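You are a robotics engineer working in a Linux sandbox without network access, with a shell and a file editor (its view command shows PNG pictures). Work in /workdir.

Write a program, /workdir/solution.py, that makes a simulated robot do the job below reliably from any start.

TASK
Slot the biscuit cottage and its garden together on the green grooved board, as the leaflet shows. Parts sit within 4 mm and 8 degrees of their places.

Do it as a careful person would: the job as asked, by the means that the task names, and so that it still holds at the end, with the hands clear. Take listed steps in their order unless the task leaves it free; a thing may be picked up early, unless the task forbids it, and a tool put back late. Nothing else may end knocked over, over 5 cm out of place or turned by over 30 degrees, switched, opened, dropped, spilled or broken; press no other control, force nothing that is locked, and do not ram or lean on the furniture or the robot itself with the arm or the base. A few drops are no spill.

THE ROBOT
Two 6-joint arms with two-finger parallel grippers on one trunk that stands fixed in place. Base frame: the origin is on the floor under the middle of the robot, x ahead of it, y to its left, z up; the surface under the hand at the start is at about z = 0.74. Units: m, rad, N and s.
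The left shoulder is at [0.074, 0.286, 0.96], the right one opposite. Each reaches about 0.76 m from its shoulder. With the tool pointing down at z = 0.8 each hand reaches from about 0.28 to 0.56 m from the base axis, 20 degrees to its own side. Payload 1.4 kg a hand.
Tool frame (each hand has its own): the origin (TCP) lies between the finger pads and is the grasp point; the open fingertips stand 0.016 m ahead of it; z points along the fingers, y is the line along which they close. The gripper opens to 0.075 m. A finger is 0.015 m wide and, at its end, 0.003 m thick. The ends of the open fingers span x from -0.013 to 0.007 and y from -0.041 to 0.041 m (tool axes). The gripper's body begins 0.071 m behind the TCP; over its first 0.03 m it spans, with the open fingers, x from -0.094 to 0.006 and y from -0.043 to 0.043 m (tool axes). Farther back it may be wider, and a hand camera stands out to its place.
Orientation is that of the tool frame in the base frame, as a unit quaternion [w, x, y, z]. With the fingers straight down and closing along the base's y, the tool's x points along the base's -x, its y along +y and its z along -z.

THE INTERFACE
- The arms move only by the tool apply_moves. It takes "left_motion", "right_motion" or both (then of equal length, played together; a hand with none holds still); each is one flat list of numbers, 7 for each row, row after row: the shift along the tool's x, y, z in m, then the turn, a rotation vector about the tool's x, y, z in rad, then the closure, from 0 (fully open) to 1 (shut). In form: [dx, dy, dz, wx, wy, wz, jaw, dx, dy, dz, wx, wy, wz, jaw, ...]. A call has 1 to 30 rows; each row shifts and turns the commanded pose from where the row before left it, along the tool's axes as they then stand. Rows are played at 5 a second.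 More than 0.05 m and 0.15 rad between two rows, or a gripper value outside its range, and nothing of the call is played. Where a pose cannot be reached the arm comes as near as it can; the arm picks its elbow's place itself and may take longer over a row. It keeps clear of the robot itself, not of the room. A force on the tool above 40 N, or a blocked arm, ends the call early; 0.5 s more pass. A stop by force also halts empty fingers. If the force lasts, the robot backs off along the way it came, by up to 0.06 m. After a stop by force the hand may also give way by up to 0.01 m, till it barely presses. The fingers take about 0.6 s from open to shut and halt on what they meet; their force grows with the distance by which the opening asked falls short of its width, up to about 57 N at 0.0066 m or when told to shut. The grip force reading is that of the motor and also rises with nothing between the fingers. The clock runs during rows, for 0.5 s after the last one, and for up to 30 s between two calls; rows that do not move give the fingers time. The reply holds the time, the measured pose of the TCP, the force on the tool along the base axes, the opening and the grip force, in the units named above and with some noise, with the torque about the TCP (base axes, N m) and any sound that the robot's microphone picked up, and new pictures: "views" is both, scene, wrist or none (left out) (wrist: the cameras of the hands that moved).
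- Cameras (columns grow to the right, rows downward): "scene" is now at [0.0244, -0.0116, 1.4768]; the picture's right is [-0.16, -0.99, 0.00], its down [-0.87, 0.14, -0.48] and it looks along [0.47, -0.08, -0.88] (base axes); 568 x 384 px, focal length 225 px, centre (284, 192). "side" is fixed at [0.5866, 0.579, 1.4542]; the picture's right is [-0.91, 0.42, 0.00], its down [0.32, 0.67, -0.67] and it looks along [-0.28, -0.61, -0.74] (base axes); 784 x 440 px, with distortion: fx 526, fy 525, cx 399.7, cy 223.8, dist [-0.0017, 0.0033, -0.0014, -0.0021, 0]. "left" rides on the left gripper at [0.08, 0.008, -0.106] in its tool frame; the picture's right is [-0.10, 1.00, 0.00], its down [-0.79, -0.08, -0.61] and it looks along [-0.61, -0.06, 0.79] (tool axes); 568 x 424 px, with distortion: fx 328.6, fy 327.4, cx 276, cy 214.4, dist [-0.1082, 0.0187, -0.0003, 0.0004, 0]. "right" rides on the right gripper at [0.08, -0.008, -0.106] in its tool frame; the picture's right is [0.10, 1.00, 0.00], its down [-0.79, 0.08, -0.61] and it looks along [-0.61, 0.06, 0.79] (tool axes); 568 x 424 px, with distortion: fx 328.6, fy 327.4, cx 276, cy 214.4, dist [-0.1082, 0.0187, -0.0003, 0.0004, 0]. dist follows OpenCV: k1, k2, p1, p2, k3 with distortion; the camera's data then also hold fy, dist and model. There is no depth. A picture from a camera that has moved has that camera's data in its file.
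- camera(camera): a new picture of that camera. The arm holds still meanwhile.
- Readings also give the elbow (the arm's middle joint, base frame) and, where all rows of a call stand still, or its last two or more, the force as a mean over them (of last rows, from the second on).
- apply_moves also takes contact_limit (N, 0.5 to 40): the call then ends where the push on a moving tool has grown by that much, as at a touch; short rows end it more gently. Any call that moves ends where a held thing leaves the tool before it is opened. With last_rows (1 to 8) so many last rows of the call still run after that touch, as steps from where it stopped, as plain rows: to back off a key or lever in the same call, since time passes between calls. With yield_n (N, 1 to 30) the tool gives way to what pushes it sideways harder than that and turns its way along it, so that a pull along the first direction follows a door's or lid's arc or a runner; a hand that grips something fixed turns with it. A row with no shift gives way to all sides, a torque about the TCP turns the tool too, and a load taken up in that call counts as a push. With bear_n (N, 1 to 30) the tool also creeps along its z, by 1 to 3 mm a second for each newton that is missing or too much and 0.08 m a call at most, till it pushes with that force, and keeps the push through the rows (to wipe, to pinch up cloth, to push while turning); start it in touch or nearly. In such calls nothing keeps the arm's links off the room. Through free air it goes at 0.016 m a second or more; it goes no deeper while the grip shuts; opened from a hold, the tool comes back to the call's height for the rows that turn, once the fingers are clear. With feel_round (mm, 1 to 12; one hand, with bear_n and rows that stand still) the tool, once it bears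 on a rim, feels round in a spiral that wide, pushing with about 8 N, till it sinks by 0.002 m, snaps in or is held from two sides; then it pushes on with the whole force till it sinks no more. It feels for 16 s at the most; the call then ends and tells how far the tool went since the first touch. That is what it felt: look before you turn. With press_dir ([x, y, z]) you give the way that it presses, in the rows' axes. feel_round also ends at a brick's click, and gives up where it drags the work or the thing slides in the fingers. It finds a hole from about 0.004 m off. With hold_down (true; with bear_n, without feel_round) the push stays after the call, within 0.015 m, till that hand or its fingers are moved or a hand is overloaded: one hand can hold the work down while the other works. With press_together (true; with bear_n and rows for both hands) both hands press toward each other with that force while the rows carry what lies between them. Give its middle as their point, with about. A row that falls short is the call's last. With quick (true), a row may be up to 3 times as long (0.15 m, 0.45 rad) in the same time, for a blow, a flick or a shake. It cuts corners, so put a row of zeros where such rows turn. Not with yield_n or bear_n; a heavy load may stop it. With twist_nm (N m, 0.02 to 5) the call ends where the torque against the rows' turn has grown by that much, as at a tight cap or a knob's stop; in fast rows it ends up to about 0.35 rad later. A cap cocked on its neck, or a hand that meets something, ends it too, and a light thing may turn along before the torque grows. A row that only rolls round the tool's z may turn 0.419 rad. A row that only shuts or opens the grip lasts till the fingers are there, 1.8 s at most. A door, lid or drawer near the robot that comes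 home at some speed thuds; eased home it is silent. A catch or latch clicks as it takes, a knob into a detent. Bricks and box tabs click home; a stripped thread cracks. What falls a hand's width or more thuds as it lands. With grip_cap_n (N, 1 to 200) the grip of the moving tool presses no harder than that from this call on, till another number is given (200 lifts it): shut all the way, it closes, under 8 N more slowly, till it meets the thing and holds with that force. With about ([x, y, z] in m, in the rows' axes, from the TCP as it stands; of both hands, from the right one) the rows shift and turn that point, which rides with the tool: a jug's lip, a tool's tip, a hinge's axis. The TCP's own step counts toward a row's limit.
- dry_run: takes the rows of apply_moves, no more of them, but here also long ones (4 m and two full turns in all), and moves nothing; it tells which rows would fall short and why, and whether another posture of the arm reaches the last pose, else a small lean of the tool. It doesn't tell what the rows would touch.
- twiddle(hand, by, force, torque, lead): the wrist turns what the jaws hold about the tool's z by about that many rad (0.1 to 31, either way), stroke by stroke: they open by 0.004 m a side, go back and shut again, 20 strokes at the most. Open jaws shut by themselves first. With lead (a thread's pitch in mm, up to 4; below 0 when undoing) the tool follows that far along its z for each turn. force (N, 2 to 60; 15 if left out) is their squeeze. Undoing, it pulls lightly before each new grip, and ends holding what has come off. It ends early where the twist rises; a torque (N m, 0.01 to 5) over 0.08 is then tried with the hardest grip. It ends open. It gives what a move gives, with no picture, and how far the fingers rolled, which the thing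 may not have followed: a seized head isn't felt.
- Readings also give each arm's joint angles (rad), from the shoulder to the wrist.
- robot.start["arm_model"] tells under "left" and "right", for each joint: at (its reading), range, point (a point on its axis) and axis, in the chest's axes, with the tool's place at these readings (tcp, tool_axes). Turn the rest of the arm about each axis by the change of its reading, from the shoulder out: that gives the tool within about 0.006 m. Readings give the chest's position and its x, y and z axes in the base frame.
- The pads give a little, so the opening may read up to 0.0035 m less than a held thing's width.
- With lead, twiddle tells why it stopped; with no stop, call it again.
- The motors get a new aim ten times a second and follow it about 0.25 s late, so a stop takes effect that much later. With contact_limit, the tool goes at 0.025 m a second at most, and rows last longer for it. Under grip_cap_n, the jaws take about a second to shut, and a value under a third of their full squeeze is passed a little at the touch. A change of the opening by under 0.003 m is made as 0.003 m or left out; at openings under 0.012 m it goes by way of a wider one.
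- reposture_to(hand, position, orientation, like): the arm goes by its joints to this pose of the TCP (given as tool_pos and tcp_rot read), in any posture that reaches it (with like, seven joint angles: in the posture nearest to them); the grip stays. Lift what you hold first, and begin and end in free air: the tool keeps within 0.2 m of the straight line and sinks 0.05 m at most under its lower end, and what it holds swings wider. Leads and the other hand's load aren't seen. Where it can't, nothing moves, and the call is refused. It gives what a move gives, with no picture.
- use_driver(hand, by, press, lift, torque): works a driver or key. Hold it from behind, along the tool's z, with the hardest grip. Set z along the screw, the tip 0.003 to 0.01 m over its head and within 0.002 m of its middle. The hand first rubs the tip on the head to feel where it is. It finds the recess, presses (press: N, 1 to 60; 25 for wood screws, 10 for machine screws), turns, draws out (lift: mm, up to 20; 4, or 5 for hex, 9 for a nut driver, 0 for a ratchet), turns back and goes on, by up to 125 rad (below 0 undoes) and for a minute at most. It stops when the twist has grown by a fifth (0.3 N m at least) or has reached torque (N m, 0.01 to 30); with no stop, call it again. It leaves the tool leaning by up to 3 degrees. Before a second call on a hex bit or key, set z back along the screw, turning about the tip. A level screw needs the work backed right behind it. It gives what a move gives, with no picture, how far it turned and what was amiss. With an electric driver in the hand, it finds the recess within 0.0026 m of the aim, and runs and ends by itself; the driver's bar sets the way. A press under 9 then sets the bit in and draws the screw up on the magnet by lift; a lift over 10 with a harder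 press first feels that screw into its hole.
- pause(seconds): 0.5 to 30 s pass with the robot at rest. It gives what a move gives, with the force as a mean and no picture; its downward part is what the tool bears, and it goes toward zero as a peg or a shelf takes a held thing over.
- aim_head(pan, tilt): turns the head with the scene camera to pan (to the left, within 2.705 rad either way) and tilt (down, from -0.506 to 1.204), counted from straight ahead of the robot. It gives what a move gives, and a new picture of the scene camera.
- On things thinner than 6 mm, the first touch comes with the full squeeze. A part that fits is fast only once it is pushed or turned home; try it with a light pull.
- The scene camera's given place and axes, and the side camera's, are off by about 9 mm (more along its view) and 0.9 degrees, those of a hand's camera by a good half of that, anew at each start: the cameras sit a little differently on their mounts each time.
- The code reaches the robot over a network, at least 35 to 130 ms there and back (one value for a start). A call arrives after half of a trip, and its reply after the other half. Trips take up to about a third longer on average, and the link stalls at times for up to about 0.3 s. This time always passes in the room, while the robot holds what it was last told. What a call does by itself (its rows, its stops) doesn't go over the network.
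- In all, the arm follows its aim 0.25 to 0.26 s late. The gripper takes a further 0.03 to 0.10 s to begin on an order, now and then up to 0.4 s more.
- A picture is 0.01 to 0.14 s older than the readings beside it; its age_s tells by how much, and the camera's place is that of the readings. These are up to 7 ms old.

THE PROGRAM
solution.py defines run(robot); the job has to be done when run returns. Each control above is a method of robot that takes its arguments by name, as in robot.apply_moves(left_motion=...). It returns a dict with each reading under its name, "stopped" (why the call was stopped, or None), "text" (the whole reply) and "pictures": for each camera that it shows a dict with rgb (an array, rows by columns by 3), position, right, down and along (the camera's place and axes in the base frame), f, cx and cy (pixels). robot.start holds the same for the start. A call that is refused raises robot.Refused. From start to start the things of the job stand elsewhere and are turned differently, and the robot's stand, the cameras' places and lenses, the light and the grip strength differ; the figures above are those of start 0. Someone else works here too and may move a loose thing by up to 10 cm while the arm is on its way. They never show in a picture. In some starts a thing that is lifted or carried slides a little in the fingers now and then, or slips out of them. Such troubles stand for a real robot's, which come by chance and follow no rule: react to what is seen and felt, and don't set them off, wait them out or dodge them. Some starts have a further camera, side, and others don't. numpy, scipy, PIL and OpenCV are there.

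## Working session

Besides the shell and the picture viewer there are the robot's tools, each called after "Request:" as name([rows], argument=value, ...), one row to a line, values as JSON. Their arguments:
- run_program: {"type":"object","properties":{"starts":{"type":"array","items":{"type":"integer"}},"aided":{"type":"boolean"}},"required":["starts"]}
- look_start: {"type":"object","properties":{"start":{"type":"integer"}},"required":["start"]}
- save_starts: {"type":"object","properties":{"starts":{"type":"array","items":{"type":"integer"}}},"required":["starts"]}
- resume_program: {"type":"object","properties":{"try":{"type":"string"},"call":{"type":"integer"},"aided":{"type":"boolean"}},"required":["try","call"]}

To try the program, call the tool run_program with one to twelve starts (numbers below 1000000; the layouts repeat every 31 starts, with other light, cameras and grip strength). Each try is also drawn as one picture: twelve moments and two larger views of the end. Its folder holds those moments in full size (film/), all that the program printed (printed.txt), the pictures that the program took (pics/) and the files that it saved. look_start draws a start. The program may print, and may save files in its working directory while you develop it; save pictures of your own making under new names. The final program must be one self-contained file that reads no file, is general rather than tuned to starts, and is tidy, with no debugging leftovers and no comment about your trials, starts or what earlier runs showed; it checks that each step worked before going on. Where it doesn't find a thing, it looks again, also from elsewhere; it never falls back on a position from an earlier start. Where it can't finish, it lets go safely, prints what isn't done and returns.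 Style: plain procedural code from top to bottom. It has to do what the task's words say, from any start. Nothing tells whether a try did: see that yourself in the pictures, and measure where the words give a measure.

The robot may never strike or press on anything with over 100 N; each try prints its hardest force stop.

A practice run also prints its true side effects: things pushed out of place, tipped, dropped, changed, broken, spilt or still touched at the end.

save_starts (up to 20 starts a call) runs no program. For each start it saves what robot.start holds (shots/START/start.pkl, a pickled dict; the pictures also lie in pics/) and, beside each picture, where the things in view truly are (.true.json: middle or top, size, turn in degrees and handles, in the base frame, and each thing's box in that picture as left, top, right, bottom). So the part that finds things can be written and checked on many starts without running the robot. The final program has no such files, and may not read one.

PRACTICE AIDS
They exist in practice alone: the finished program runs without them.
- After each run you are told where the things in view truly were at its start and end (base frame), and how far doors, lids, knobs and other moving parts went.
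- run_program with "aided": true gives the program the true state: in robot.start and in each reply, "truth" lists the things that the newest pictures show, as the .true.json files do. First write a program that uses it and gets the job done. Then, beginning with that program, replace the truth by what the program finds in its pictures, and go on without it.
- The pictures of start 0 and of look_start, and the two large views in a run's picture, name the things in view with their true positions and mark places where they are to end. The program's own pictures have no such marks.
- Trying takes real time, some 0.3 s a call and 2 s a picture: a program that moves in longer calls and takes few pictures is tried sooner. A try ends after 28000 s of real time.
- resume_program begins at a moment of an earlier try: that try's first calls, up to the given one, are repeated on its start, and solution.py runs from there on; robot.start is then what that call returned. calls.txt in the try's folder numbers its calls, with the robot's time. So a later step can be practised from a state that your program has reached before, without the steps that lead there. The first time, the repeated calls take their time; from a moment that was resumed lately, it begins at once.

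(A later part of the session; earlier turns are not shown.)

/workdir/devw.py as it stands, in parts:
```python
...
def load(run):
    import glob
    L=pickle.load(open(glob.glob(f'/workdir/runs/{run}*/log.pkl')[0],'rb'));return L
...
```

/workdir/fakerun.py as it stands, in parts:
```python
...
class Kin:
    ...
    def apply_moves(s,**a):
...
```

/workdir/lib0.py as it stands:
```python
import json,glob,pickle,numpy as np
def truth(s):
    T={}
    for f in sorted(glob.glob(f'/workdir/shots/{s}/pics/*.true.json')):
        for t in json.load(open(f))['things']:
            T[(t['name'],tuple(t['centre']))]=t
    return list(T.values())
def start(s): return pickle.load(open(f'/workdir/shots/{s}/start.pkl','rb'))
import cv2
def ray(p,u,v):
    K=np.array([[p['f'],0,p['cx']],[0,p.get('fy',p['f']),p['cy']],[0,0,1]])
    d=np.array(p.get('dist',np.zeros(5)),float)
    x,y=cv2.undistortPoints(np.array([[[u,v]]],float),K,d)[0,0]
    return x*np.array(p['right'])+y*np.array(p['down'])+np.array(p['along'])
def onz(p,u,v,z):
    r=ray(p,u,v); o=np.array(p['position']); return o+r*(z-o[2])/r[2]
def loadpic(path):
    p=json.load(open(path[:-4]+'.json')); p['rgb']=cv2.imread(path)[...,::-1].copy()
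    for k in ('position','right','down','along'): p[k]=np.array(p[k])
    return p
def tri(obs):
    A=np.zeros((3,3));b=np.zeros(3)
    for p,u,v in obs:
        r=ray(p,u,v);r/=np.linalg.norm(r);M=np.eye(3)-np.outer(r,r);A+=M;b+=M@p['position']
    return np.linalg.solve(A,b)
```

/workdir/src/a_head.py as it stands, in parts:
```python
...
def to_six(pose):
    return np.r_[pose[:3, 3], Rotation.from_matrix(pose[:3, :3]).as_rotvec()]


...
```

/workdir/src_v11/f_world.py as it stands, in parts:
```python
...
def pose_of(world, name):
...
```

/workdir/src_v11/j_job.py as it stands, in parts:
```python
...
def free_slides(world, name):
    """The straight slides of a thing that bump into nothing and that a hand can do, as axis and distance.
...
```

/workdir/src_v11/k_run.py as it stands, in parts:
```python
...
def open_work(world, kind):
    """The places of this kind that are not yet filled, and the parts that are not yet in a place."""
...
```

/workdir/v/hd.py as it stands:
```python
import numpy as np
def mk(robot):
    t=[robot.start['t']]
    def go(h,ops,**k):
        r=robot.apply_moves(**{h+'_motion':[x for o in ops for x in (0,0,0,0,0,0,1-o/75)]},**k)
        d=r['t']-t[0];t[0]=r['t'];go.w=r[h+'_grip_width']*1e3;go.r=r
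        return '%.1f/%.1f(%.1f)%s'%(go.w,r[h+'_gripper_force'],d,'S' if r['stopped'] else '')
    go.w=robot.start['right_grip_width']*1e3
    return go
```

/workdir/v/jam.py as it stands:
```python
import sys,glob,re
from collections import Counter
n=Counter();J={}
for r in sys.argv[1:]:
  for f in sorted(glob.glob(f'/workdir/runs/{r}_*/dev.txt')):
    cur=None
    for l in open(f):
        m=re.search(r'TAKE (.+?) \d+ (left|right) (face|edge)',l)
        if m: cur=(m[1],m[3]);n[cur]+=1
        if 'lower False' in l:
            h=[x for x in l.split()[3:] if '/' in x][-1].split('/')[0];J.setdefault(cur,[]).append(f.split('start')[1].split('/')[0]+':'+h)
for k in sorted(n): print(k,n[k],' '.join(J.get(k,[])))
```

```bash
cd /workdir; grep -E "TAKE|line|lower|set " runs/066_start148/dev.txt | grep -B3 -A1 -E "W|lower False|set False" | cut -c1-190 | head -90
```

```text
 205  set True cleft tree 8 misfit [0.1 0.3] pre 0.8/1.3/1 call 65 t 171.1
 206 TAKE wall 1 left edge-7 at [-0. -1. 63.] tilt 0 cost 0.5 to board [-81.  36.] call 65
 251   line True 16.5/5.1/1 13.5/3.8/-1 13.5/1.0/-0 13.3/0.7/0
 285   lower False 13.3/0.7/0 9.8/3.1/2 7.5/2.3/5 6.8/3.3/9 8.8/2.0/-5 8.5/1.0/1 8.0/1.2/6 7.0/2.2/10 W 5.0/7.6/8 4.6/7.2/12 7.4/2.3/-2 6.5/0.5/3 5.5/4.0/7 W 4.0/8.5/6 3.5/8.2/11
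 303   line True 4.0/9.6/0 3.9/5.2/0 24.1/2.7/-5 16.8/1.1/-4 15.4/0.6/-4
--
 314  set True wall 1 misfit [0.2 0.5] pre -0.7/1.8/1 call 126 t 263.7
 314 TAKE wall 2 left edge-21 at [-0. -2. 63.] tilt 0 cost 0.6 to board [-9. 36.] call 126
 347   line True 17.2/3.0/0 13.9/0.8/-2
 379   lower False 13.9/0.8/-2 9.5/0.9/-1 6.7/3.2/1 6.4/3.2/7 9.5/1.4/-4 9.0/1.5/1 8.0/1.0/6 7.6/1.6/11 W 6.3/9.1/9 6.3/9.1/12 9.0/0.9/-2 8.7/0.8/4 7.5/3.5/8 W 6.9/6.5/7 6.1/7.4/11
 404  set False wall 2 misfit [20.3 11.7] pre 6.5/8.0/0 call 169 t 351.0
 419   line True 23.9/2.4/-0 15.5/0.7/-1
--
 759  set True toadstool 6 misfit [0.5 0.7] pre 0.2/1.1/0 call 403 t 731.9
 759 TAKE frog 7 right edge-21 at [-0. -2. 44.] tilt 0 cost 0.2 to board [ 62. -34.] call 403
 792   line True 22.7/1.1/3 14.0/1.6/0 14.0/0.8/1
 795   lower False 14.0/0.8/1 9.6/0.4/2 8.8/1.9/7
 823   line True 9.2/2.3/0 20.3/2.4/-6 19.9/2.5/-2 17.8/1.1/-0 17.3/0.5/1 17.3/0.4/2 17.3/0.4/3 12.9/1.3/0 12.7/1.3/-0 11.6/0.2/-1
 846   lower True 11.6/0.2/-1 10.0/0.6/2 8.1/1.4/6 W 8.5/5.6/6 8.0/5.5/11 10.6/2.1/-3 10.2/3.5/2 4.6/1.0/2 -0.4/0.8/2
 856  set True frog 7 misfit [0.4 0.4] pre 0.2/2.6/1 call 462 t 815.8
--
1214   line True 22.4/1.4/2 16.0/0.9/2
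1219   lower True 16.0/0.9/2 10.6/1.1/2 4.7/0.3/2 -0.2/1.9/2
1262   line True 0.5/4.4/0 18.5/4.6/-2 18.4/3.3/-0 16.6/1.2/0 16.3/1.1/1 15.5/0.8/1
1293   lower True 15.5/0.8/1 9.0/2.3/1 8.9/0.2/6 8.0/0.9/10 W 4.1/8.3/7 3.1/9.2/11 5.8/0.5/-0 2.0/2.4/2 -1.6/0.3/2
1418  set True fence 2 misfit [25.2 66. ] pre -1.5/2.2/-0 call 699 t 1309.1
--
1625  set True fence 2 misfit [196.4  86.8] pre -2.4/2.5/-1 call 750 t 1466.5
1627 TAKE fence 2 right edge-21 at [-0. -2. 31.] tilt 0 cost 0.4 to board [-72. -92.] call 750
1666   line True 24.0/2.1/1 15.9/2.2/1 14.3/0.5/0
1720   lower True 14.3/0.5/0 8.2/1.6/-0 7.2/0.9/4 6.8/0.5/9 W 5.4/5.4/8 4.9/5.1/12 7.3/3.0/-3 6.9/3.7/2 5.0/3.0/6 4.8/3.1/11 7.8/1.0/-4 7.1/4.5/1 5.2/2.9/5 4.6/2.7/9 W 2.1/4.3/7 1.8/4.4/11
1749   line True 8.1/3.9/1 17.8/2.5/-3 18.2/2.9/-1 16.8/1.0/-0 16.1/0.6/-0
1768   lower True 16.1/0.6/-0 11.8/1.0/1 6.8/1.1/2 3.7/0.9/4 3.3/0.8/9 W 2.9/2.2/9 2.8/2.1/12
1776  set True fence 2 misfit [0.2 0.3] pre 3.9/1.6/1 call 817 t 1578.9
1777 TAKE fence 3 right edge-7 at [-0. -1. 31.] tilt 0 cost 0.3 to board [ 72. -92.] call 817
1806   line True 22.5/4.0/2 14.6/3.3/0 13.3/1.2/0 11.8/0.8/-1
1809   lower False 11.8/0.8/-1 9.3/1.3/2 9.0/1.2/7
1836   line True 9.6/2.2/1 21.6/2.8/-5 20.8/2.8/-1 18.1/2.0/1 14.7/1.4/-0 13.9/1.1/0 13.2/1.0/0 11.1/0.8/-2
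1839   lower False 11.1/0.8/-2 9.9/2.0/3 9.7/1.9/8
1866   line True 10.1/2.5/0 22.1/4.7/-5 16.1/1.9/-5 16.0/0.9/-4 15.3/0.8/-4
1907   lower False 15.3/0.8/-4 14.7/1.4/1 10.5/3.0/2 8.4/1.9/6 8.2/1.9/11 13.0/1.3/-2 10.6/1.8/1 8.1/0.9/4 7.8/0.8/9 W 8.0/0.8/10 7.9/0.8/12 W 7.3/1.3/12 7.0/1.1/12
1927   line True 7.7/1.7/1 22.1/0.8/-4 17.3/2.1/-3 17.0/0.7/-2
1957   lower False 17.0/0.7/-2 14.0/1.9/0 10.6/0.5/2 7.5/0.8/4 7.3/0.8/10 W 6.9/0.9/9 6.7/1.0/12 W 6.6/0.8/12 6.6/1.0/12
1961  set False fence 3 misfit [21.7  0.2] pre 7.5/1.0/1 call 908 t 1722.7
1982   line True 25.0/5.9/2 14.0/1.8/1 12.7/0.8/0
```

```bash
cd /workdir; for f in runs/066_*/dev.txt; do awk -v f=${f:14:3} '/TAKE/{k=$3" "$4" "$6" "$7} /lower/ && k !~ /gable|roof|gumdrop|pointed/ && (/W/ || NF>10){$1="";print f,k,$0}' $f; done | grep -v ^148 | cut -c1-230; python3 v/jam.py 052 053 055 | cut -c1-300
```

```text
142 cleft tree right edge-35  lower True 13.8/0.7/-5 11.2/1.0/-2 10.1/1.1/2 7.1/1.6/4 6.8/1.6/10 W 0.2/1.3/3
142 fence 3 face-21 at  lower False 12.7/0.7/0 8.4/1.9/1 8.4/1.7/7 11.3/0.2/-1 8.5/0.7/1 8.2/0.7/7 W 8.5/1.6/7 8.1/1.6/12 W 8.2/2.6/12 8.0/2.7/12
142 fence 3 face-21 at  lower False 12.8/0.8/1 8.1/0.8/2 8.0/1.3/8 W 8.5/1.3/8 8.2/1.6/12 W 8.2/2.7/12 8.4/2.4/13
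142 fence 3 face-21 at  lower False 12.1/0.5/0 9.6/3.2/3 8.1/3.2/7 11.8/0.7/-1 9.5/2.9/2 8.1/1.7/6 7.7/1.8/11 W 8.1/4.7/11 7.9/4.7/12 11.6/0.5/-1 8.7/3.1/2 7.7/2.0/6 W 7.9/3.5/6 7.7/3.1/11
142 fence 3 edge-21 at  lower True 13.6/0.5/-1 9.8/1.3/1 7.1/0.5/3 6.2/1.6/8 W 4.2/1.5/6 -2.8/2.3/5
142 fence 4 edge-7 at  lower True 13.0/0.9/1 9.0/1.0/3 7.3/0.7/6 W -0.7/1.6/-2
143 wall 1 edge-35 at  lower True 14.6/0.9/-6 12.6/0.5/-3 13.0/2.3/3 8.7/1.6/4 6.7/1.8/7 5.9/2.9/11 10.9/1.4/1 8.8/0.3/4 4.0/2.0/5 -0.9/1.8/6
143 wall 2 edge-21 at  lower True 14.6/0.7/1 7.0/0.6/-1 6.5/0.8/4 6.1/1.0/9 W 0.2/1.4/3
144 fence 3 edge+0 at  lower True 14.7/0.5/1 11.2/0.2/3 8.6/0.3/6 8.1/0.5/11 W -1.5/1.7/1
146 wall 2 edge-21 at  lower True 14.6/0.6/2 9.3/2.1/2 8.3/1.6/7 W 8.2/4.1/7 7.2/4.7/11 8.8/2.7/-2 7.1/0.5/2 4.7/0.6/5 -0.8/1.5/5
149 cleft tree right edge-21  lower True 13.4/0.7/-3 10.7/2.6/0 8.7/2.8/4 7.8/3.2/8 9.8/0.6/-4 8.5/3.2/-0 7.8/3.2/5 7.3/3.5/10 W -0.8/0.6/2
149 frog 7 edge-14 at  lower False 13.8/0.2/2 10.6/1.7/3 5.6/0.7/3 5.2/0.5/8 W 5.4/3.8/9 5.2/3.4/12 7.3/0.2/-2 6.2/2.4/2 5.5/2.8/7 8.1/0.4/-3 7.0/3.6/2 5.7/3.3/6 5.6/3.2/11 W 5.6/3.3/11 5.4/3.2/12
149 gate 5 edge-7 at  lower False 11.7/0.3/-1 10.5/2.2/4 7.8/1.6/6 7.6/1.8/11 10.5/0.1/-3 9.7/1.5/2 8.3/2.0/6 7.8/1.9/11 W 7.8/2.3/10 7.6/2.0/12 9.5/2.4/-4 9.8/2.7/1 8.4/2.3/5 8.0/2.2/10 W 8.3/2.5/11 7.8/2.4/12
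149 gate 5 edge-7 at  lower False 16.2/0.7/-1 14.3/0.7/2 10.6/1.6/4 7.2/1.1/6 6.9/1.4/11 W 6.9/1.4/11 6.9/1.4/12 W 6.8/1.4/12 6.8/1.6/12
149 fence 3 edge+0 at  lower True 13.9/0.6/-0 10.3/4.5/2 8.8/4.2/5 8.3/4.1/10 10.7/0.8/-3 8.8/2.0/1 4.6/1.0/2 0.1/0.7/3
('cleft tree', 'edge') 17 113:8.2 123:6.8
('fence', 'edge') 44 104:8.3 104:9.0 104:7.9 113:7.8 113:6.1 117:9.3 118:7.6 118:7.7 118:7.0 118:7.5 119:4.4 122:8.5 122:7.9 122:8.0 122:8.8 123:8.9 123:7.7 123:6.9
('fence', 'face') 13 110:8.3 116:8.2
('frog', 'edge') 15 113:7.3 117:8.1 125:8.3 125:7.7 125:7.5 125:7.3
('gable', 'edge') 32 109:18.8
('gable', 'face') 1 124:4.2
('gate', 'edge') 13 105:7.1 105:6.4
('gate', 'face') 1 
('gumdrop', 'edge') 39 
('pointed tree', 'edge') 17 104:32.2
('roof', 'edge') 36 
('toadstool', 'edge') 15 119:5.9 123:8.6 124:7.8 125:7.0
('wall', 'edge') 31 105:7.0 105:6.7 109:6.7 110:6.0 113:5.6 116:7.5 122:6.9 124:8.5
('wall', 'face') 1 
```

```bash
cd /workdir; cp src_v10/j_job.py src/j_job.py; awk '$1>=1790 && $1<=2030' runs/066_start149/dev.txt | grep -v "reach True" | cut -c1-150 | head -70; cat v/face3.txt
```

```text
1796   travel left True [0.246 0.185 0.888] lead [ 0.5 -0.   2.2] [ 0.1 -0.1  0.2] call 888
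1796   watch left True dist 364.0
1797    pic 233 left  board 0.73 rel 3.0 own [ 0.1 -0.  -0. ] [ 0. -0. -0.] 
1797    pic 233 left  fence 2 0.71 rel 2.0 own [ 0.1 -1.8  0.3] [-2.4  0.  -0.1] 
1798    pic 234 right board 0.68 rel 0.2 own [-0.   0.1  0. ] [-0. -0.  0.] 
1798    pic 234 right fence 2 0.39 rel 0.0 own [0. 0. 0.] [0. 0. 0.] 
1800    pic 235 right board 0.67 rel 0.8 own [ 0.1 -0.  -0. ] [-0. -0. -0.] 
1802    pic 236 right board 0.65 rel 0.9 own [0.1 0.  0. ] [-0. -0.  0.] 
1804    pic 237 right board 0.65 rel 1.4 own [ 0. -0.  0.] [-0. -0. -0.] 
1805    pic 238 right board 0.63 rel 1.2 own [-0. -0.  0.] [-0.  0.  0.] 
1807    pic 239 right board 0.65 rel 0.3 own [0.  0.1 0. ] [-0. -0.  0.] 
1807   line True 1.3/4.1/1 20.3/1.5/-4 20.6/1.8/1 16.0/1.1/0 14.6/1.3/0 11.6/1.3/-2 12.7/0.1/-2
1813   lower True 12.7/0.1/-2 11.9/2.7/3 7.5/1.6/3 2.1/1.8/3 2.1/1.9/6
1816    pic 240 left  board 0.72 rel 0.3 own [-0.2 -0.2 -0. ] [ 0.  -0.   0.1] 
1816    pic 240 left  fence 2 0.69 rel 2.3 own [-0.1  0.8 -0.9] [ 1.3  0.2 -0.1] 
1820    pic 241 left  board 0.75 rel 0.1 own [ 0. -0. -0.] [ 0.  -0.  -0.1] 
1820    pic 241 left  fence 2 0.77 rel 0.1 own [-0.1 -0.  -0. ] [-0.   0.5 -0.2] 
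1820  set True fence 2 misfit [0.1 0.5] pre 0.7/2.0/1 call 909 t 1560.5
1820 TAKE fence 3 right edge+0 at [-0. -0. 31.] tilt 0 cost 0.1 to board [132. -40.] call 909
1824   travel right True [ 0.481 -0.296  0.821] lead [0.3 0.7 1.7] [0.  0.3 0.3] call 911
1825    pic 242 right garden rack 0.63 rel 3.1 own [-0.6 -0.6 -0. ] [ 0. -0.  0.] 
1829    squeezed 66.4 11.9
1831  took True 0.0664 11.8 call 919
1835   travel left True [0.325 0.324 1.15 ] lead [-1.2  0.2 -1.1] [-0.3 -0.2 -0. ] call 920
1836   travel right False [ 0.478 -0.293  0.798] lead [-1.4 -0.7 -6. ] [ 0.1 -0.5  0. ] call 920
1836  set False fence 3 misfit [239.1   3.1] pre  call 920 t 1582.3
1837   travel right False [ 0.478 -0.293  0.798] lead [-1.4 -0.7 -6. ] [ 0.1 -0.5  0. ] call 920
1837  set False fence 3 misfit [239.1   3.1] pre  call 920 t 1582.3
1838   travel right False [ 0.478 -0.293  0.798] lead [-1.4 -0.7 -6. ] [ 0.1 -0.5  0. ] call 920
1838  set False fence 3 misfit [239.1   3.1] pre  call 920 t 1582.3
1838   travel right False [ 0.478 -0.293  0.798] lead [-1.4 -0.7 -6. ] [ 0.1 -0.5  0. ] call 920
1838  set False fence 3 misfit [239.1   3.1] pre  call 920 t 1582.3
1845   travel right True [ 0.486 -0.386  0.798] lead [1.8 0.1 1.6] [0.1 0.3 0.1] call 921
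1852   travel left True [ 0.338 -0.299  0.885] lead [1.2 0.5 2.5] [ 0.4  0.1 -0.1] call 922
1852   watch left True dist 342.0
1853    pic 243 left  garden rack 0.78 rel 6.0 own [-4.1  0.6  0. ] [ 0. -0.  0.] 
1853    pic 243 left  fence 3 0.65 rel 4.8 own [-0.1  1.4  0.1] [0.4 0.  0.3] 
1855    pic 244 right garden rack 0.44 rel 0.0 own [0. 0. 0.] [0. 0. 0.] 
1855    pic 244 right fence 3 0.57 rel 3.1 own [-0.3 -1.1 -2.7] [ 0.3  0.1 -0.2] 
1858    pic 245 right garden rack 0.54 rel 2.1 own [-0.1  2.5 -0. ] [-0.  -0.   0.3] 
1860    pic 246 right garden rack 0.35 rel 0.0 own [0. 0. 0.] [0. 0. 0.] 
1862    pic 247 right garden rack 0.17 rel 0.0 own [0. 0. 0.] [0. 0. 0.] 
1862   line True 21.8/7.6/1 15.0/2.8/-0 11.7/2.0/-1 12.4/0.4/-2
1865   lower True 12.4/0.4/-2 7.7/0.7/-0 3.6/0.5/1 -2.2/0.5/1
1867    pic 248 left  garden rack 0.74 rel 1.0 own [-0.2 -0.5  0. ] [ 0.  -0.  -0.1] 
1867    pic 248 left  fence 3 0.61 rel 3.2 own [-0.  -0.1  0.8] [-0.3  0.1  0.1] 
1870    pic 249 left  garden rack 0.78 rel 0.3 own [-0.   0.1  0. ] [-0.   0.   0.1] 
1871    pic 249 left  fence 3 0.81 rel 0.1 own [-0.1  0.   0.1] [0.  0.3 0.2] 
1871  set True fence 3 misfit [327.9   3.2] pre 0.4/2.5/0 call 939 t 1610.1
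1873 TAKE fence 3 right edge+0 at [-0. -0. 31.] tilt 0 cost 1.1 to board [132. -40.] call 939
1877   travel left True [0.325 0.325 1.156] lead [ 0.5 -0.1  0.1] [0.3 0.  0.2] call 940
1878   travel right True [ 0.486 -0.384  0.822] lead [0.7 1.  2.7] [-0.3  0.2  0.2] call 941
1879    pic 250 right garden rack 0.63 rel 3.0 own [ 0.5 -0.3 -0. ] [0. 0. 0.] 
1883    squeezed 66.4 11.7
1885  took True 0.0664 11.4 call 949
1894   travel right True [ 0.222 -0.06   0.794] lead [-2.  -0.4  0.8] [ 0.2 -0.   0.2] call 951
1905   travel left True [0.214 0.105 0.859] lead [1.1 0.9 1.8] [0.2 0.1 0. ] call 952
1905   watch left True dist 329.0
1906    pic 251 left  board 0.65 rel 1.8 own [ 0.1 -0.1 -0. ] [ 0. -0. -0.] 
1906    pic 251 left  fence 3 0.5 rel 0.9 own [-0.  -0.3 -0.2] [0.8 0.  0. ] 
1908    pic 252 right board 0.51 rel 2.3 own [ 0.  -0.4 -0. ] [-0. -0.  0.] 
1908    pic 252 right fence 3 0.58 rel 2.4 own [-0.4 -0.2 -2.3] [-0.7  0.2  0.1] 
1910    pic 253 right board 0.52 rel 0.3 own [-0.1  0.1 -0. ] [-0. -0.  0.] 
1912    pic 254 right board 0.51 rel 0.8 own [-0.1 -0.  -0. ] [-0. -0.  0.] 
1912   line True 18.5/3.2/1 14.6/3.5/-0 13.9/0.6/-0
1928   lower True 13.9/0.6/-0 10.3/4.5/2 8.8/4.2/5 8.3/4.1/10 10.7/0.8/-3 8.8/2.0/1 4.6/1.0/2 0.1/0.7/3
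1932    pic 255 left  board 0.62 rel 0.4 own [-0.2 -0.1 -0. ] [ 0.  -0.   0.1] 
1932    pic 255 left  fence 3 0.69 rel 0.2 own [0.  0.1 0.1] [0.4 0.  0. ] 
1937    pic 256 left  board 0.69 rel 0.1 own [-0.2 -0.  -0. ] [ 0. -0. -0.] 
1937    pic 256 left  fence 3 0.8 rel 0.0 own [ 0. -0.  0.] [-0.   0.  -0.2] 
0 0.32   93 MOVED board [309  50]|via  gable 1.9|rake roof 2 80 78s
2 0.42  -94 MOVED gumdrop 1 [ 578 -398]|via  gumdrop 2.1| fence 2.0 68s
```

```bash
cd /workdir; ps -eo pid,etime,time,cmd | grep fakerun | head; sleep 420; cat v/face3.txt
```

```text
17830       10:18 00:00:00 timeout 3000 python3 fakerun.py 5
17921       00:00 00:00:00 grep fakerun
0 0.32   93 MOVED board [309  50]|via  gable 1.9|rake roof 2 80 78s
2 0.42  -94 MOVED gumdrop 1 [ 578 -398]|via  gumdrop 2.1| fence 2.0 68s
3 0.36  -13 MOVED board [323  25]|rake board 40|rake roof 2 80|set! roof 2|rake board 40|FACE  fence 4.6|rake board 80|rake board 40 501s
4 0.52  -91 MOVED gumdrop 1 [381 -62]|rake board 40|via  pointed tree 3.1| fence 2.2| fence 2.8|FACE  fence 5.2 91s
5 0.37  -86 MOVED board [416  11]|NOPARK r|rake roof 2 80|rake board 40| fence 2.5 102s
6 0.39   95 MOVED board [ 294 -102]|rake board 40|via  gable 3.4 61s
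7 0.47  -86 MOVED gumdrop 1 [ 358 -365]|rake board 40 67s
```

```bash
cd /workdir; sleep 570; cat v/face3.txt | tail -n +8
```

```text
8 0.49  -90 MOVED board [ 440 -149] 42s
1 0.42    5 MOVED gumdrop 1 [ 280 -132]|rake board 40|rake board 80|fence ****** 1409s
10 0.49  -84 MOVED board [537 -13]|rake board 80|rake board 59 63s
```

```bash
cd /workdir; cat top.py | head -30; python3 top.py /tmp/fail_5_1.pkl; cat > v/f51.py <<'E'
import sys;sys.path.insert(0,'/workdir')
from devw import *
w=pickle.load(open('/tmp/fail_5_1.pkl','rb'))
print(to_six(pose_of(w,'board')),w['drawn'],w['front'])
places,names=open_work(w,'fence');print(names,[np.round((pose_of(w,'board')@p)[:3,3],3) for p in places],[np.round(p[:2,3],3) for p in places])
print([(a,d) for a,d in free_slides(w,'board')])
E
python3 v/f51.py
```

```text
from devw import *
def top(w,size=1.0):
    im=np.full((int(700*size),int(1000*size),3),235,np.uint8)
    P=lambda p:np.c_[(0.42-p[:,1])*1000*size,(0.85-p[:,0])*1000*size].astype(int)
    for b in w['room'][1:]:
        a=P(np.clip(b,-2,2));cv2.rectangle(im,tuple(map(int,a[0])),tuple(map(int,a[1])),(150,150,150),1)
    for n in all_but(w,[]):
        k=skin_of(bodies_of(w,[n]));c={'board':(120,200,120),'roof':(200,150,255),'gumdrop':(0,0,255)}.get(w['things'][n]['kind'],(30,70,130) if 'rack' not in n else (200,200,200))
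        for x,y in P(k): cv2.circle(im,(int(x),int(y)),1,c,-1)
    return im
if __name__=='__main__':
    import sys
    ims=[top(pickle.load(open(f,'rb')),.7) for f in sys.argv[1:]]
    ims+=[ims[0]*0]*(len(ims)%2)
    cv2.imwrite('v/top.png',np.vstack([np.hstack(ims[i:i+2]) for i in range(0,len(ims),2)]))
[0.38115218 0.02251377 0.74       0.         0.         0.08726646] [-0.03984782 -0.00348623  0.        ] 0.2330270820799768
['fence 1', 'fence 2', 'fence 3', 'fence 4'] [array([ 0.253, -0.028,  0.745]), array([ 0.516, -0.005,  0.745]), array([ 0.317, -0.075,  0.745]), array([ 0.461, -0.062,  0.745])] [array([-0.132, -0.04 ]), array([ 0.132, -0.04 ]), array([-0.072, -0.092]), array([ 0.072, -0.092])]
[(array([-1.,  0.,  0.]), 0.04), (array([0., 1., 0.]), 0.04), (array([-0., -1.,  0.]), 0.04), (array([-0., -1.,  0.]), 0.08), (array([1., 0., 0.]), 0.04), (array([-1.,  0.,  0.]), 0.08), (array([1., 0., 0.]), 0.08)]
```

```bash
cd /workdir; kill -- -$(cat /tmp/bash_jobs.1000/ffcf0fbfb30d/pid); tail -n +11 v/face3.txt; cat > solution.py <<'E'
import numpy as np
def run(robot):
    rng=np.random.default_rng(0)
    def go(o,n=1,**k):
        r=robot.apply_moves(**{h+'_motion':[0,0,0,0,0,0,1-x/75]*n for h,x in zip(('left','right'),o)},**k)
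        return np.array([r[h+'_grip_width']*1e3 for h in ('left','right')])
    A=[];B=[];Z=[]
    for i in range(8):
        go(rng.uniform(15,75,2),2);Z.append(go([0,0],1,grip_cap_n=200));go([0,0],3);A.append(go([(24,21)[i%2]]*2));B.append(go([6.6,6.6],5))
    print('shut',np.round(Z,1).T.ravel(),'\nopen',np.round(A,1).T.ravel(),'\naim',np.round(B,1).T.ravel())
E
```

```text
11 0.51  -96 MOVED gumdrop 1 [ 363 -397]|rake board 40|rake gumdrop 2 150| fence 2.4|rake board 80|rake board 70|rake board 29 130s
```

Request:
run_program(starts=[142,149,94])

```text
start 142: the program ran to its end; ended at 52 s after 40 calls; force stops 0; side effects: none; picture: runs/070_start142/film.png
truly, at the start (base frame, m): grooved board middle [0.521, 0.039, 0.747], turned 4.0 degrees; wall biscuit middle [0.589, 0.27, 0.778], turned -92.0 degrees; wall biscuit middle [0.547, 0.272, 0.778], turned -92.0 degrees; gable biscuit middle [0.673, 0.268, 0.807], turned -92.0 degrees; gable biscuit middle [0.631, 0.269, 0.807], turned -92.0 degrees; cleft tree biscuit middle [0.62, -0.353, 0.784], turned -94.0 degrees; pointed tree biscuit middle [0.672, -0.265, 0.793], turned -94.0 degrees; frog biscuit middle [0.627, -0.261, 0.775], turned -94.0 degrees; toadstool biscuit middle [0.575, -0.35, 0.772], turned -94.0 degrees; fence biscuit middle [0.53, -0.346, 0.767], turned -94.0 degrees; fence biscuit middle [0.537, -0.254, 0.767], turned -94.0 degrees; fence biscuit middle [0.485, -0.343, 0.767], turned -94.0 degrees; fence biscuit middle [0.492, -0.251, 0.767], turned -94.0 degrees; gate biscuit middle [0.582, -0.258, 0.771], turned -94.0 degrees; roof biscuit middle [0.46, 0.281, 0.744], turned -81.0 degrees; roof biscuit middle [0.371, 0.241, 0.744], turned -97.0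 degrees
truly, at the end (base frame, m): grooved board middle [0.521, 0.039, 0.747], turned 4.0 degrees; wall biscuit middle [0.589, 0.27, 0.778], turned -92.0 degrees; wall biscuit middle [0.547, 0.272, 0.778], turned -92.0 degrees; gable biscuit middle [0.673, 0.268, 0.807], turned -92.0 degrees; gable biscuit middle [0.631, 0.269, 0.807], turned -92.0 degrees; cleft tree biscuit middle [0.62, -0.353, 0.784], turned -94.0 degrees; pointed tree biscuit middle [0.672, -0.265, 0.793], turned -94.0 degrees; frog biscuit middle [0.627, -0.261, 0.775], turned -94.0 degrees; toadstool biscuit middle [0.575, -0.35, 0.772], turned -94.0 degrees; fence biscuit middle [0.53, -0.346, 0.767], turned -94.0 degrees; fence biscuit middle [0.537, -0.254, 0.767], turned -94.0 degrees; fence biscuit middle [0.485, -0.343, 0.767], turned -94.0 degrees; fence biscuit middle [0.492, -0.251, 0.767], turned -94.0 degrees; gate biscuit middle [0.582, -0.258, 0.771], turned -94.0 degrees; roof biscuit middle [0.46, 0.281, 0.744], turned -81.0 degrees; roof biscuit middle [0.371, 0.241, 0.744], turned -97.0 degrees
shut [0. 0. 0. 0. 0. 0. 0. 0. 0. 0. 0. 0. 0. 0. 0. 0.] 
open [24.2 21.1 24.2 21.1 24.2 21.1 24.2 21.1 24.2 21.1 24.2 21.1 24.2 21.1
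 24.2 21.1] 
aim [5.9 5.9 5.9 5.9 5.9 5.9 5.9 5.9 5.9 5.9 5.9 5.9 5.9 5.9 5.9 5.9]

start 149: the program ran to its end; ended at 51 s after 40 calls; force stops 0; side effects: none; picture: runs/070_start149/film.png
truly, at the start (base frame, m): grooved board middle [0.437, -0.092, 0.747], turned 178.0 degrees; wall biscuit middle [0.544, 0.163, 0.778], turned -98.0 degrees; wall biscuit middle [0.503, 0.168, 0.778], turned -98.0 degrees; gable biscuit middle [0.628, 0.152, 0.807], turned -98.0 degrees; gable biscuit middle [0.586, 0.157, 0.807], turned -98.0 degrees; cleft tree biscuit middle [0.577, -0.371, 0.784], turned -86.0 degrees; pointed tree biscuit middle [0.616, -0.277, 0.793], turned -86.0 degrees; frog biscuit middle [0.571, -0.279, 0.775], turned -86.0 degrees; toadstool biscuit middle [0.532, -0.374, 0.772], turned -86.0 degrees; fence biscuit middle [0.487, -0.377, 0.767], turned -86.0 degrees; fence biscuit middle [0.481, -0.285, 0.767], turned -86.0 degrees; fence biscuit middle [0.442, -0.38, 0.767], turned -86.0 degrees; fence biscuit middle [0.436, -0.288, 0.767], turned -86.0 degrees; gate biscuit middle [0.526, -0.282, 0.771], turned -86.0 degrees; roof biscuit middle [0.407, 0.155, 0.744], turned -85.0 degrees; roof biscuit middle [0.319, 0.158, 0.744], turned -87.0 degrees
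truly, at the end (base frame, m): grooved board middle [0.437, -0.092, 0.747], turned 178.0 degrees; wall biscuit middle [0.544, 0.163, 0.778], turned -98.0 degrees; wall biscuit middle [0.503, 0.168, 0.778], turned -98.0 degrees; gable biscuit middle [0.628, 0.152, 0.807], turned -98.0 degrees; gable biscuit middle [0.586, 0.157, 0.807], turned -98.0 degrees; cleft tree biscuit middle [0.577, -0.371, 0.784], turned -86.0 degrees; pointed tree biscuit middle [0.616, -0.277, 0.793], turned -86.0 degrees; frog biscuit middle [0.571, -0.279, 0.775], turned -86.0 degrees; toadstool biscuit middle [0.532, -0.374, 0.772], turned -86.0 degrees; fence biscuit middle [0.487, -0.377, 0.767], turned -86.0 degrees; fence biscuit middle [0.481, -0.285, 0.767], turned -86.0 degrees; fence biscuit middle [0.442, -0.38, 0.767], turned -86.0 degrees; fence biscuit middle [0.436, -0.288, 0.767], turned -86.0 degrees; gate biscuit middle [0.526, -0.282, 0.771], turned -86.0 degrees; roof biscuit middle [0.407, 0.155, 0.744], turned -85.0 degrees; roof biscuit middle [0.319, 0.158, 0.744], turned -87.0 degrees
shut [0. 0. 0. 0. 0. 0. 0. 0. 0. 0. 0. 0. 0. 0. 0. 0.] 
open [24.1 21.1 24.1 21.1 24.1 21.1 24.1 21.1 24.1 21.1 24.1 21.1 24.1 21.1
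 24.1 21.1] 
aim [6. 6. 6. 6. 6. 6. 6. 6. 6. 6. 6. 6. 6. 6. 6. 6.]

start 94: the program ran to its end; ended at 52 s after 40 calls; force stops 0; side effects: none; picture: runs/070_start94/film.png
truly, at the start (base frame, m): grooved board middle [0.421, 0.026, 0.747], turned 5.0 degrees; wall biscuit middle [0.493, 0.27, 0.778], turned -102.0 degrees; wall biscuit middle [0.452, 0.279, 0.778], turned -102.0 degrees; gable biscuit middle [0.575, 0.253, 0.807], turned -102.0 degrees; gable biscuit middle [0.534, 0.262, 0.807], turned -102.0 degrees; cleft tree biscuit middle [0.509, -0.353, 0.784], turned -93.0 degrees; pointed tree biscuit middle [0.558, -0.264, 0.793], turned -93.0 degrees; frog biscuit middle [0.513, -0.262, 0.775], turned -93.0 degrees; toadstool biscuit middle [0.464, -0.351, 0.772], turned -93.0 degrees; fence biscuit middle [0.419, -0.349, 0.767], turned -93.0 degrees; fence biscuit middle [0.423, -0.257, 0.767], turned -93.0 degrees; fence biscuit middle [0.374, -0.347, 0.767], turned -93.0 degrees; fence biscuit middle [0.378, -0.255, 0.767], turned -93.0 degrees; gate biscuit middle [0.468, -0.259, 0.771], turned -93.0 degrees; roof biscuit middle [0.359, 0.244, 0.744], turned -85.0 degrees; roof biscuit middle [0.263, 0.27, 0.744], turned -91.0 degrees
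truly, at the end (base frame, m): grooved board middle [0.421, 0.026, 0.747], turned 5.0 degrees; wall biscuit middle [0.493, 0.27, 0.778], turned -102.0 degrees; wall biscuit middle [0.452, 0.279, 0.778], turned -102.0 degrees; gable biscuit middle [0.575, 0.253, 0.807], turned -102.0 degrees; gable biscuit middle [0.534, 0.262, 0.807], turned -102.0 degrees; cleft tree biscuit middle [0.509, -0.353, 0.784], turned -93.0 degrees; pointed tree biscuit middle [0.558, -0.264, 0.793], turned -93.0 degrees; frog biscuit middle [0.513, -0.262, 0.775], turned -93.0 degrees; toadstool biscuit middle [0.464, -0.351, 0.772], turned -93.0 degrees; fence biscuit middle [0.419, -0.349, 0.767], turned -93.0 degrees; fence biscuit middle [0.423, -0.257, 0.767], turned -93.0 degrees; fence biscuit middle [0.374, -0.347, 0.767], turned -93.0 degrees; fence biscuit middle [0.378, -0.255, 0.767], turned -93.0 degrees; gate biscuit middle [0.468, -0.259, 0.771], turned -93.0 degrees; roof biscuit middle [0.359, 0.244, 0.744], turned -85.0 degrees; roof biscuit middle [0.263, 0.27, 0.744], turned -91.0 degrees
shut [0. 0. 0. 0. 0. 0. 0. 0. 0. 0. 0. 0. 0. 0. 0. 0.] 
open [24.  20.9 24.  20.9 24.  20.9 24.  20.9 24.  20.9 24.  20.9 24.  20.9
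 24.  20.9] 
aim [5.9 5.9 5.9 5.9 5.9 5.9 5.9 5.9 5.9 5.9 5.9 5.9 5.9 5.9 5.9 5.9]
```

```bash
cd /workdir; cat > solution.py <<'E'
import sys; sys.path.insert(0,'/workdir/v')
from hd import *
def run(robot):
    go=mk(robot)
    def z(d,o): robot.apply_moves(right_motion=[0,0,d/5,0,0,0,1-o/75]*5)
    out=[]
    for o in [24]*10+[22,23,25,26,27,28,29,30,31,32,33,34,21,20,19,18]*2:
        go('right',[24]*2);z(-.045,24);go('right',[0]*2,grip_cap_n=200);a=go('right',[o]*2)[:4];z(.045,o);go('right',[o])
        out.append(a+'>'+go('right',[6.85]*5,grip_cap_n=200)+go('right',[6.85]*2)[:-5])
        if go.w<7.1: break
    print(' '.join(out))
E
```

```text
(no output)
```

Request:
resume_program(try="066_start149", call=92)

```text
start 149: the program ran to its end; ended at 639 s after 336 calls; force stops 0; side effects: cot wall2 is still touched; picture: runs/071_start149/film.png
truly, at the start (base frame, m): grooved board middle [0.437, -0.092, 0.747], turned 178.0 degrees; wall biscuit middle [0.544, 0.163, 0.778], turned -98.0 degrees; wall biscuit middle [0.503, 0.168, 0.778], turned -98.0 degrees; gable biscuit middle [0.628, 0.152, 0.807], turned -98.0 degrees; gable biscuit middle [0.586, 0.157, 0.807], turned -98.0 degrees; cleft tree biscuit middle [0.577, -0.371, 0.784], turned -86.0 degrees; pointed tree biscuit middle [0.616, -0.277, 0.793], turned -86.0 degrees; frog biscuit middle [0.571, -0.279, 0.775], turned -86.0 degrees; toadstool biscuit middle [0.532, -0.374, 0.772], turned -86.0 degrees; fence biscuit middle [0.487, -0.377, 0.767], turned -86.0 degrees; fence biscuit middle [0.481, -0.285, 0.767], turned -86.0 degrees; fence biscuit middle [0.442, -0.38, 0.767], turned -86.0 degrees; fence biscuit middle [0.436, -0.288, 0.767], turned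 -86.0 degrees; gate biscuit middle [0.526, -0.282, 0.771], turned -86.0 degrees; roof biscuit middle [0.407, 0.155, 0.744], turned -85.0 degrees; roof biscuit middle [0.319, 0.158, 0.744], turned -87.0 degrees
truly, at the end (base frame, m): grooved board middle [0.437, -0.092, 0.747], turned 178.0 degrees; wall biscuit middle [0.544, 0.163, 0.778], turned -97.0 degrees; wall biscuit middle [0.502, 0.17, 0.778], turned -97.0 degrees; gable biscuit middle [0.627, 0.152, 0.807], turned -98.0 degrees; gable biscuit middle [0.585, 0.158, 0.807], turned -97.0 degrees; cleft tree biscuit middle [0.353, -0.144, 0.781], turned -2.0 degrees; pointed tree biscuit middle [0.616, -0.277, 0.793], turned -87.0 degrees; frog biscuit middle [0.571, -0.279, 0.775], turned -87.0 degrees; toadstool biscuit middle [0.532, -0.374, 0.772], turned -87.0 degrees; fence biscuit middle [0.487, -0.377, 0.767], turned -87.0 degrees; fence biscuit middle [0.481, -0.285, 0.767], turned -87.0 degrees; fence biscuit middle [0.442, -0.38, 0.767], turned -87.0 degrees; fence biscuit middle [0.436, -0.288, 0.767], turned -87.0 degrees; gate biscuit middle [0.526, -0.282, 0.771], turned -87.0 degrees; roof biscuit middle [0.407, 0.155, 0.744], turned -85.0 degrees; roof biscuit middle [0.319, 0.158, 0.744], turned -87.0 degrees
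24.1>7.5/8.3(1.8)7.5/8.9 24.1>7.5/8.5(2.1)7.5/8.6 24.1>7.5/8.8(1.8)7.5/8.1 24.1>7.7/8.8(1.8)7.7/9.2 24.1>7.5/8.5(1.7)7.5/8.0 24.1>7.7/9.1(1.7)7.7/9.2 24.1>7.5/8.9(1.8)7.5/8.2 24.1>7.5/9.1(1.8)7.5/8.8 24.1>7.5/8.8(1.7)7.5/8.8 24.1>7.5/8.7(1.7)7.5/8.5 22.0>7.7/8.4(1.8)7.7/8.7 23.0>7.5/8.5(1.8)7.5/8.5 25.0>7.7/8.8(1.7)7.7/9.2 26.0>7.7/8.8(1.8)7.7/9.3 27.0>7.7/9.2(1.8)7.7/9.7 27.9>7.7/9.0(1.8)7.7/8.6 29.0>7.7/8.9(1.8)7.5/8.8 30.0>7.5/8.5(1.7)7.5/8.6 30.9>7.5/8.0(1.8)7.5/9.0 32.0>7.5/8.3(1.8)7.5/8.5 33.0>7.5/8.2(1.8)7.5/8.0 34.1>7.5/7.9(1.8)7.5/8.1 21.1>7.5/8.6(1.8)7.5/8.7 20.0>7.5/8.1(1.8)7.5/8.7 19.0>7.5/8.8(1.6)7.5/8.1 17.9>7.5/8.7(1.7)7.5/8.7 22.0>7.5/7.6(1.7)7.5/8.6 23.0>7.5/8.2(1.8)7.5/8.2 25.0>7.5/8.2(1.8)7.5/8.8 26.0>7.5/8.1(1.8)7.5/8.2 27.0>7.5/8.7(1.7)7.5/8.8 27.9>7.5/8.6(1.8)7.5/9.0 29.0>7.5/7.9(1.8)7.5/8.6 30.0>7.5/8.5(1.7)7.5/9.1 30.9>7.5/9.0(1.8)7.5/8.8 32.0>7.5/7.7(1.7)7.5/8.3 33.0>7.5/8.7(1.8)7.5/8.5 34.1>7.5/8.3(1.8)7.5/8.1 21.1>7.5/8.5(1.8)7.5/8.2 20.0>7.5/8.3(1.8)7.5/8.5 19.0>7.5/8.5(1.5)7.5/8.8 17.9>7.5/8.5(1.7)7.5/8.7
```

```bash
cd /workdir; ls; wc -l src/*.py; cat ed.py; cat mk.sh; cat sol_dev.py; cat sm.sh
```

```text
__pycache__
armcal.pkl
armcal.py
armcal2.py
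boardba.py
boardfit.py
brief.py
core.py
core_old.py
dev2.py
dev3.py
devlib.py
devrun.py
devw.py
dr.sh
e1.py
e2.py
ed.py
fake.py
fakerun.py
fallback1.py
fing0.py
kin.py
kinfit.py
layout.json
lib0.py
mk.sh
mkdrop.py
pics
pl.sh
plantest.py
rackba.py
reach0.py
rect0.py
rect1.py
res.py
runs
shots
sm.sh
sol_dev.py
sol_drop.py
solution.py
src
src_old
src_v1
src_v10
src_v11
src_v2
src_v3
src_v4
src_v5
src_v6
src_v7
src_v8
src_v9
start0
t.py
t2.py
top.py
v
    60 src/a_head.py
   152 src/b_solids.py
    73 src/c_shapes.py
    84 src/d_arm.py
   169 src/e_vision.py
   203 src/f_world.py
   363 src/g_plan.py
   215 src/h_move.py
   361 src/i_look.py
   409 src/j_job.py
    87 src/k_run.py
  2176 total
def sub(f,*pairs):
    s=open('/workdir/src/'+f.removesuffix('.py')+'.py').read()
    for a,b in pairs:
        assert s.count(a)==1,(f,s.count(a),a)
        s=s.replace(a,b)
    open('/workdir/src/'+f.removesuffix('.py')+'.py','w').write(s)
def redo(f,start,end,new):
    s=open('/workdir/src/'+f.removesuffix('.py')+'.py').read();a=s.index(start);b=s.index(end,a+1) if end else len(s)
    open('/workdir/src/'+f.removesuffix('.py')+'.py','w').write(s[:a]+new+s[b:])
#!/bin/bash
# builds the self-contained solution.py
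python3 - <<'PY'
import glob
parts=[open(f).read().strip('\n') for f in sorted(glob.glob('/workdir/src/*.py'))]
open('/workdir/solution.py','w').write('\n\n\n'.join(parts)+'\n')
PY
python3 -m pyflakes /workdir/solution.py 2>/dev/null; python3 -c "import ast;ast.parse(open('/workdir/solution.py').read())" && wc /workdir/solution.py
import sys; sys.path.insert(0,'/workdir')
import devrun,core
def run(robot): devrun.main(robot,core.run)
#!/bin/bash
for d in /workdir/runs/$1_*; do echo "== $(basename $d)"; grep -E "END|DROP|worst|FAILED|SEEK|sought|survey False|RAKE|!!|set False|took False|Error" $d/dev.txt | sed 's/np.float64//g;s/  */ /g' | cut -c1-130 | head -${2:-14}; done
```

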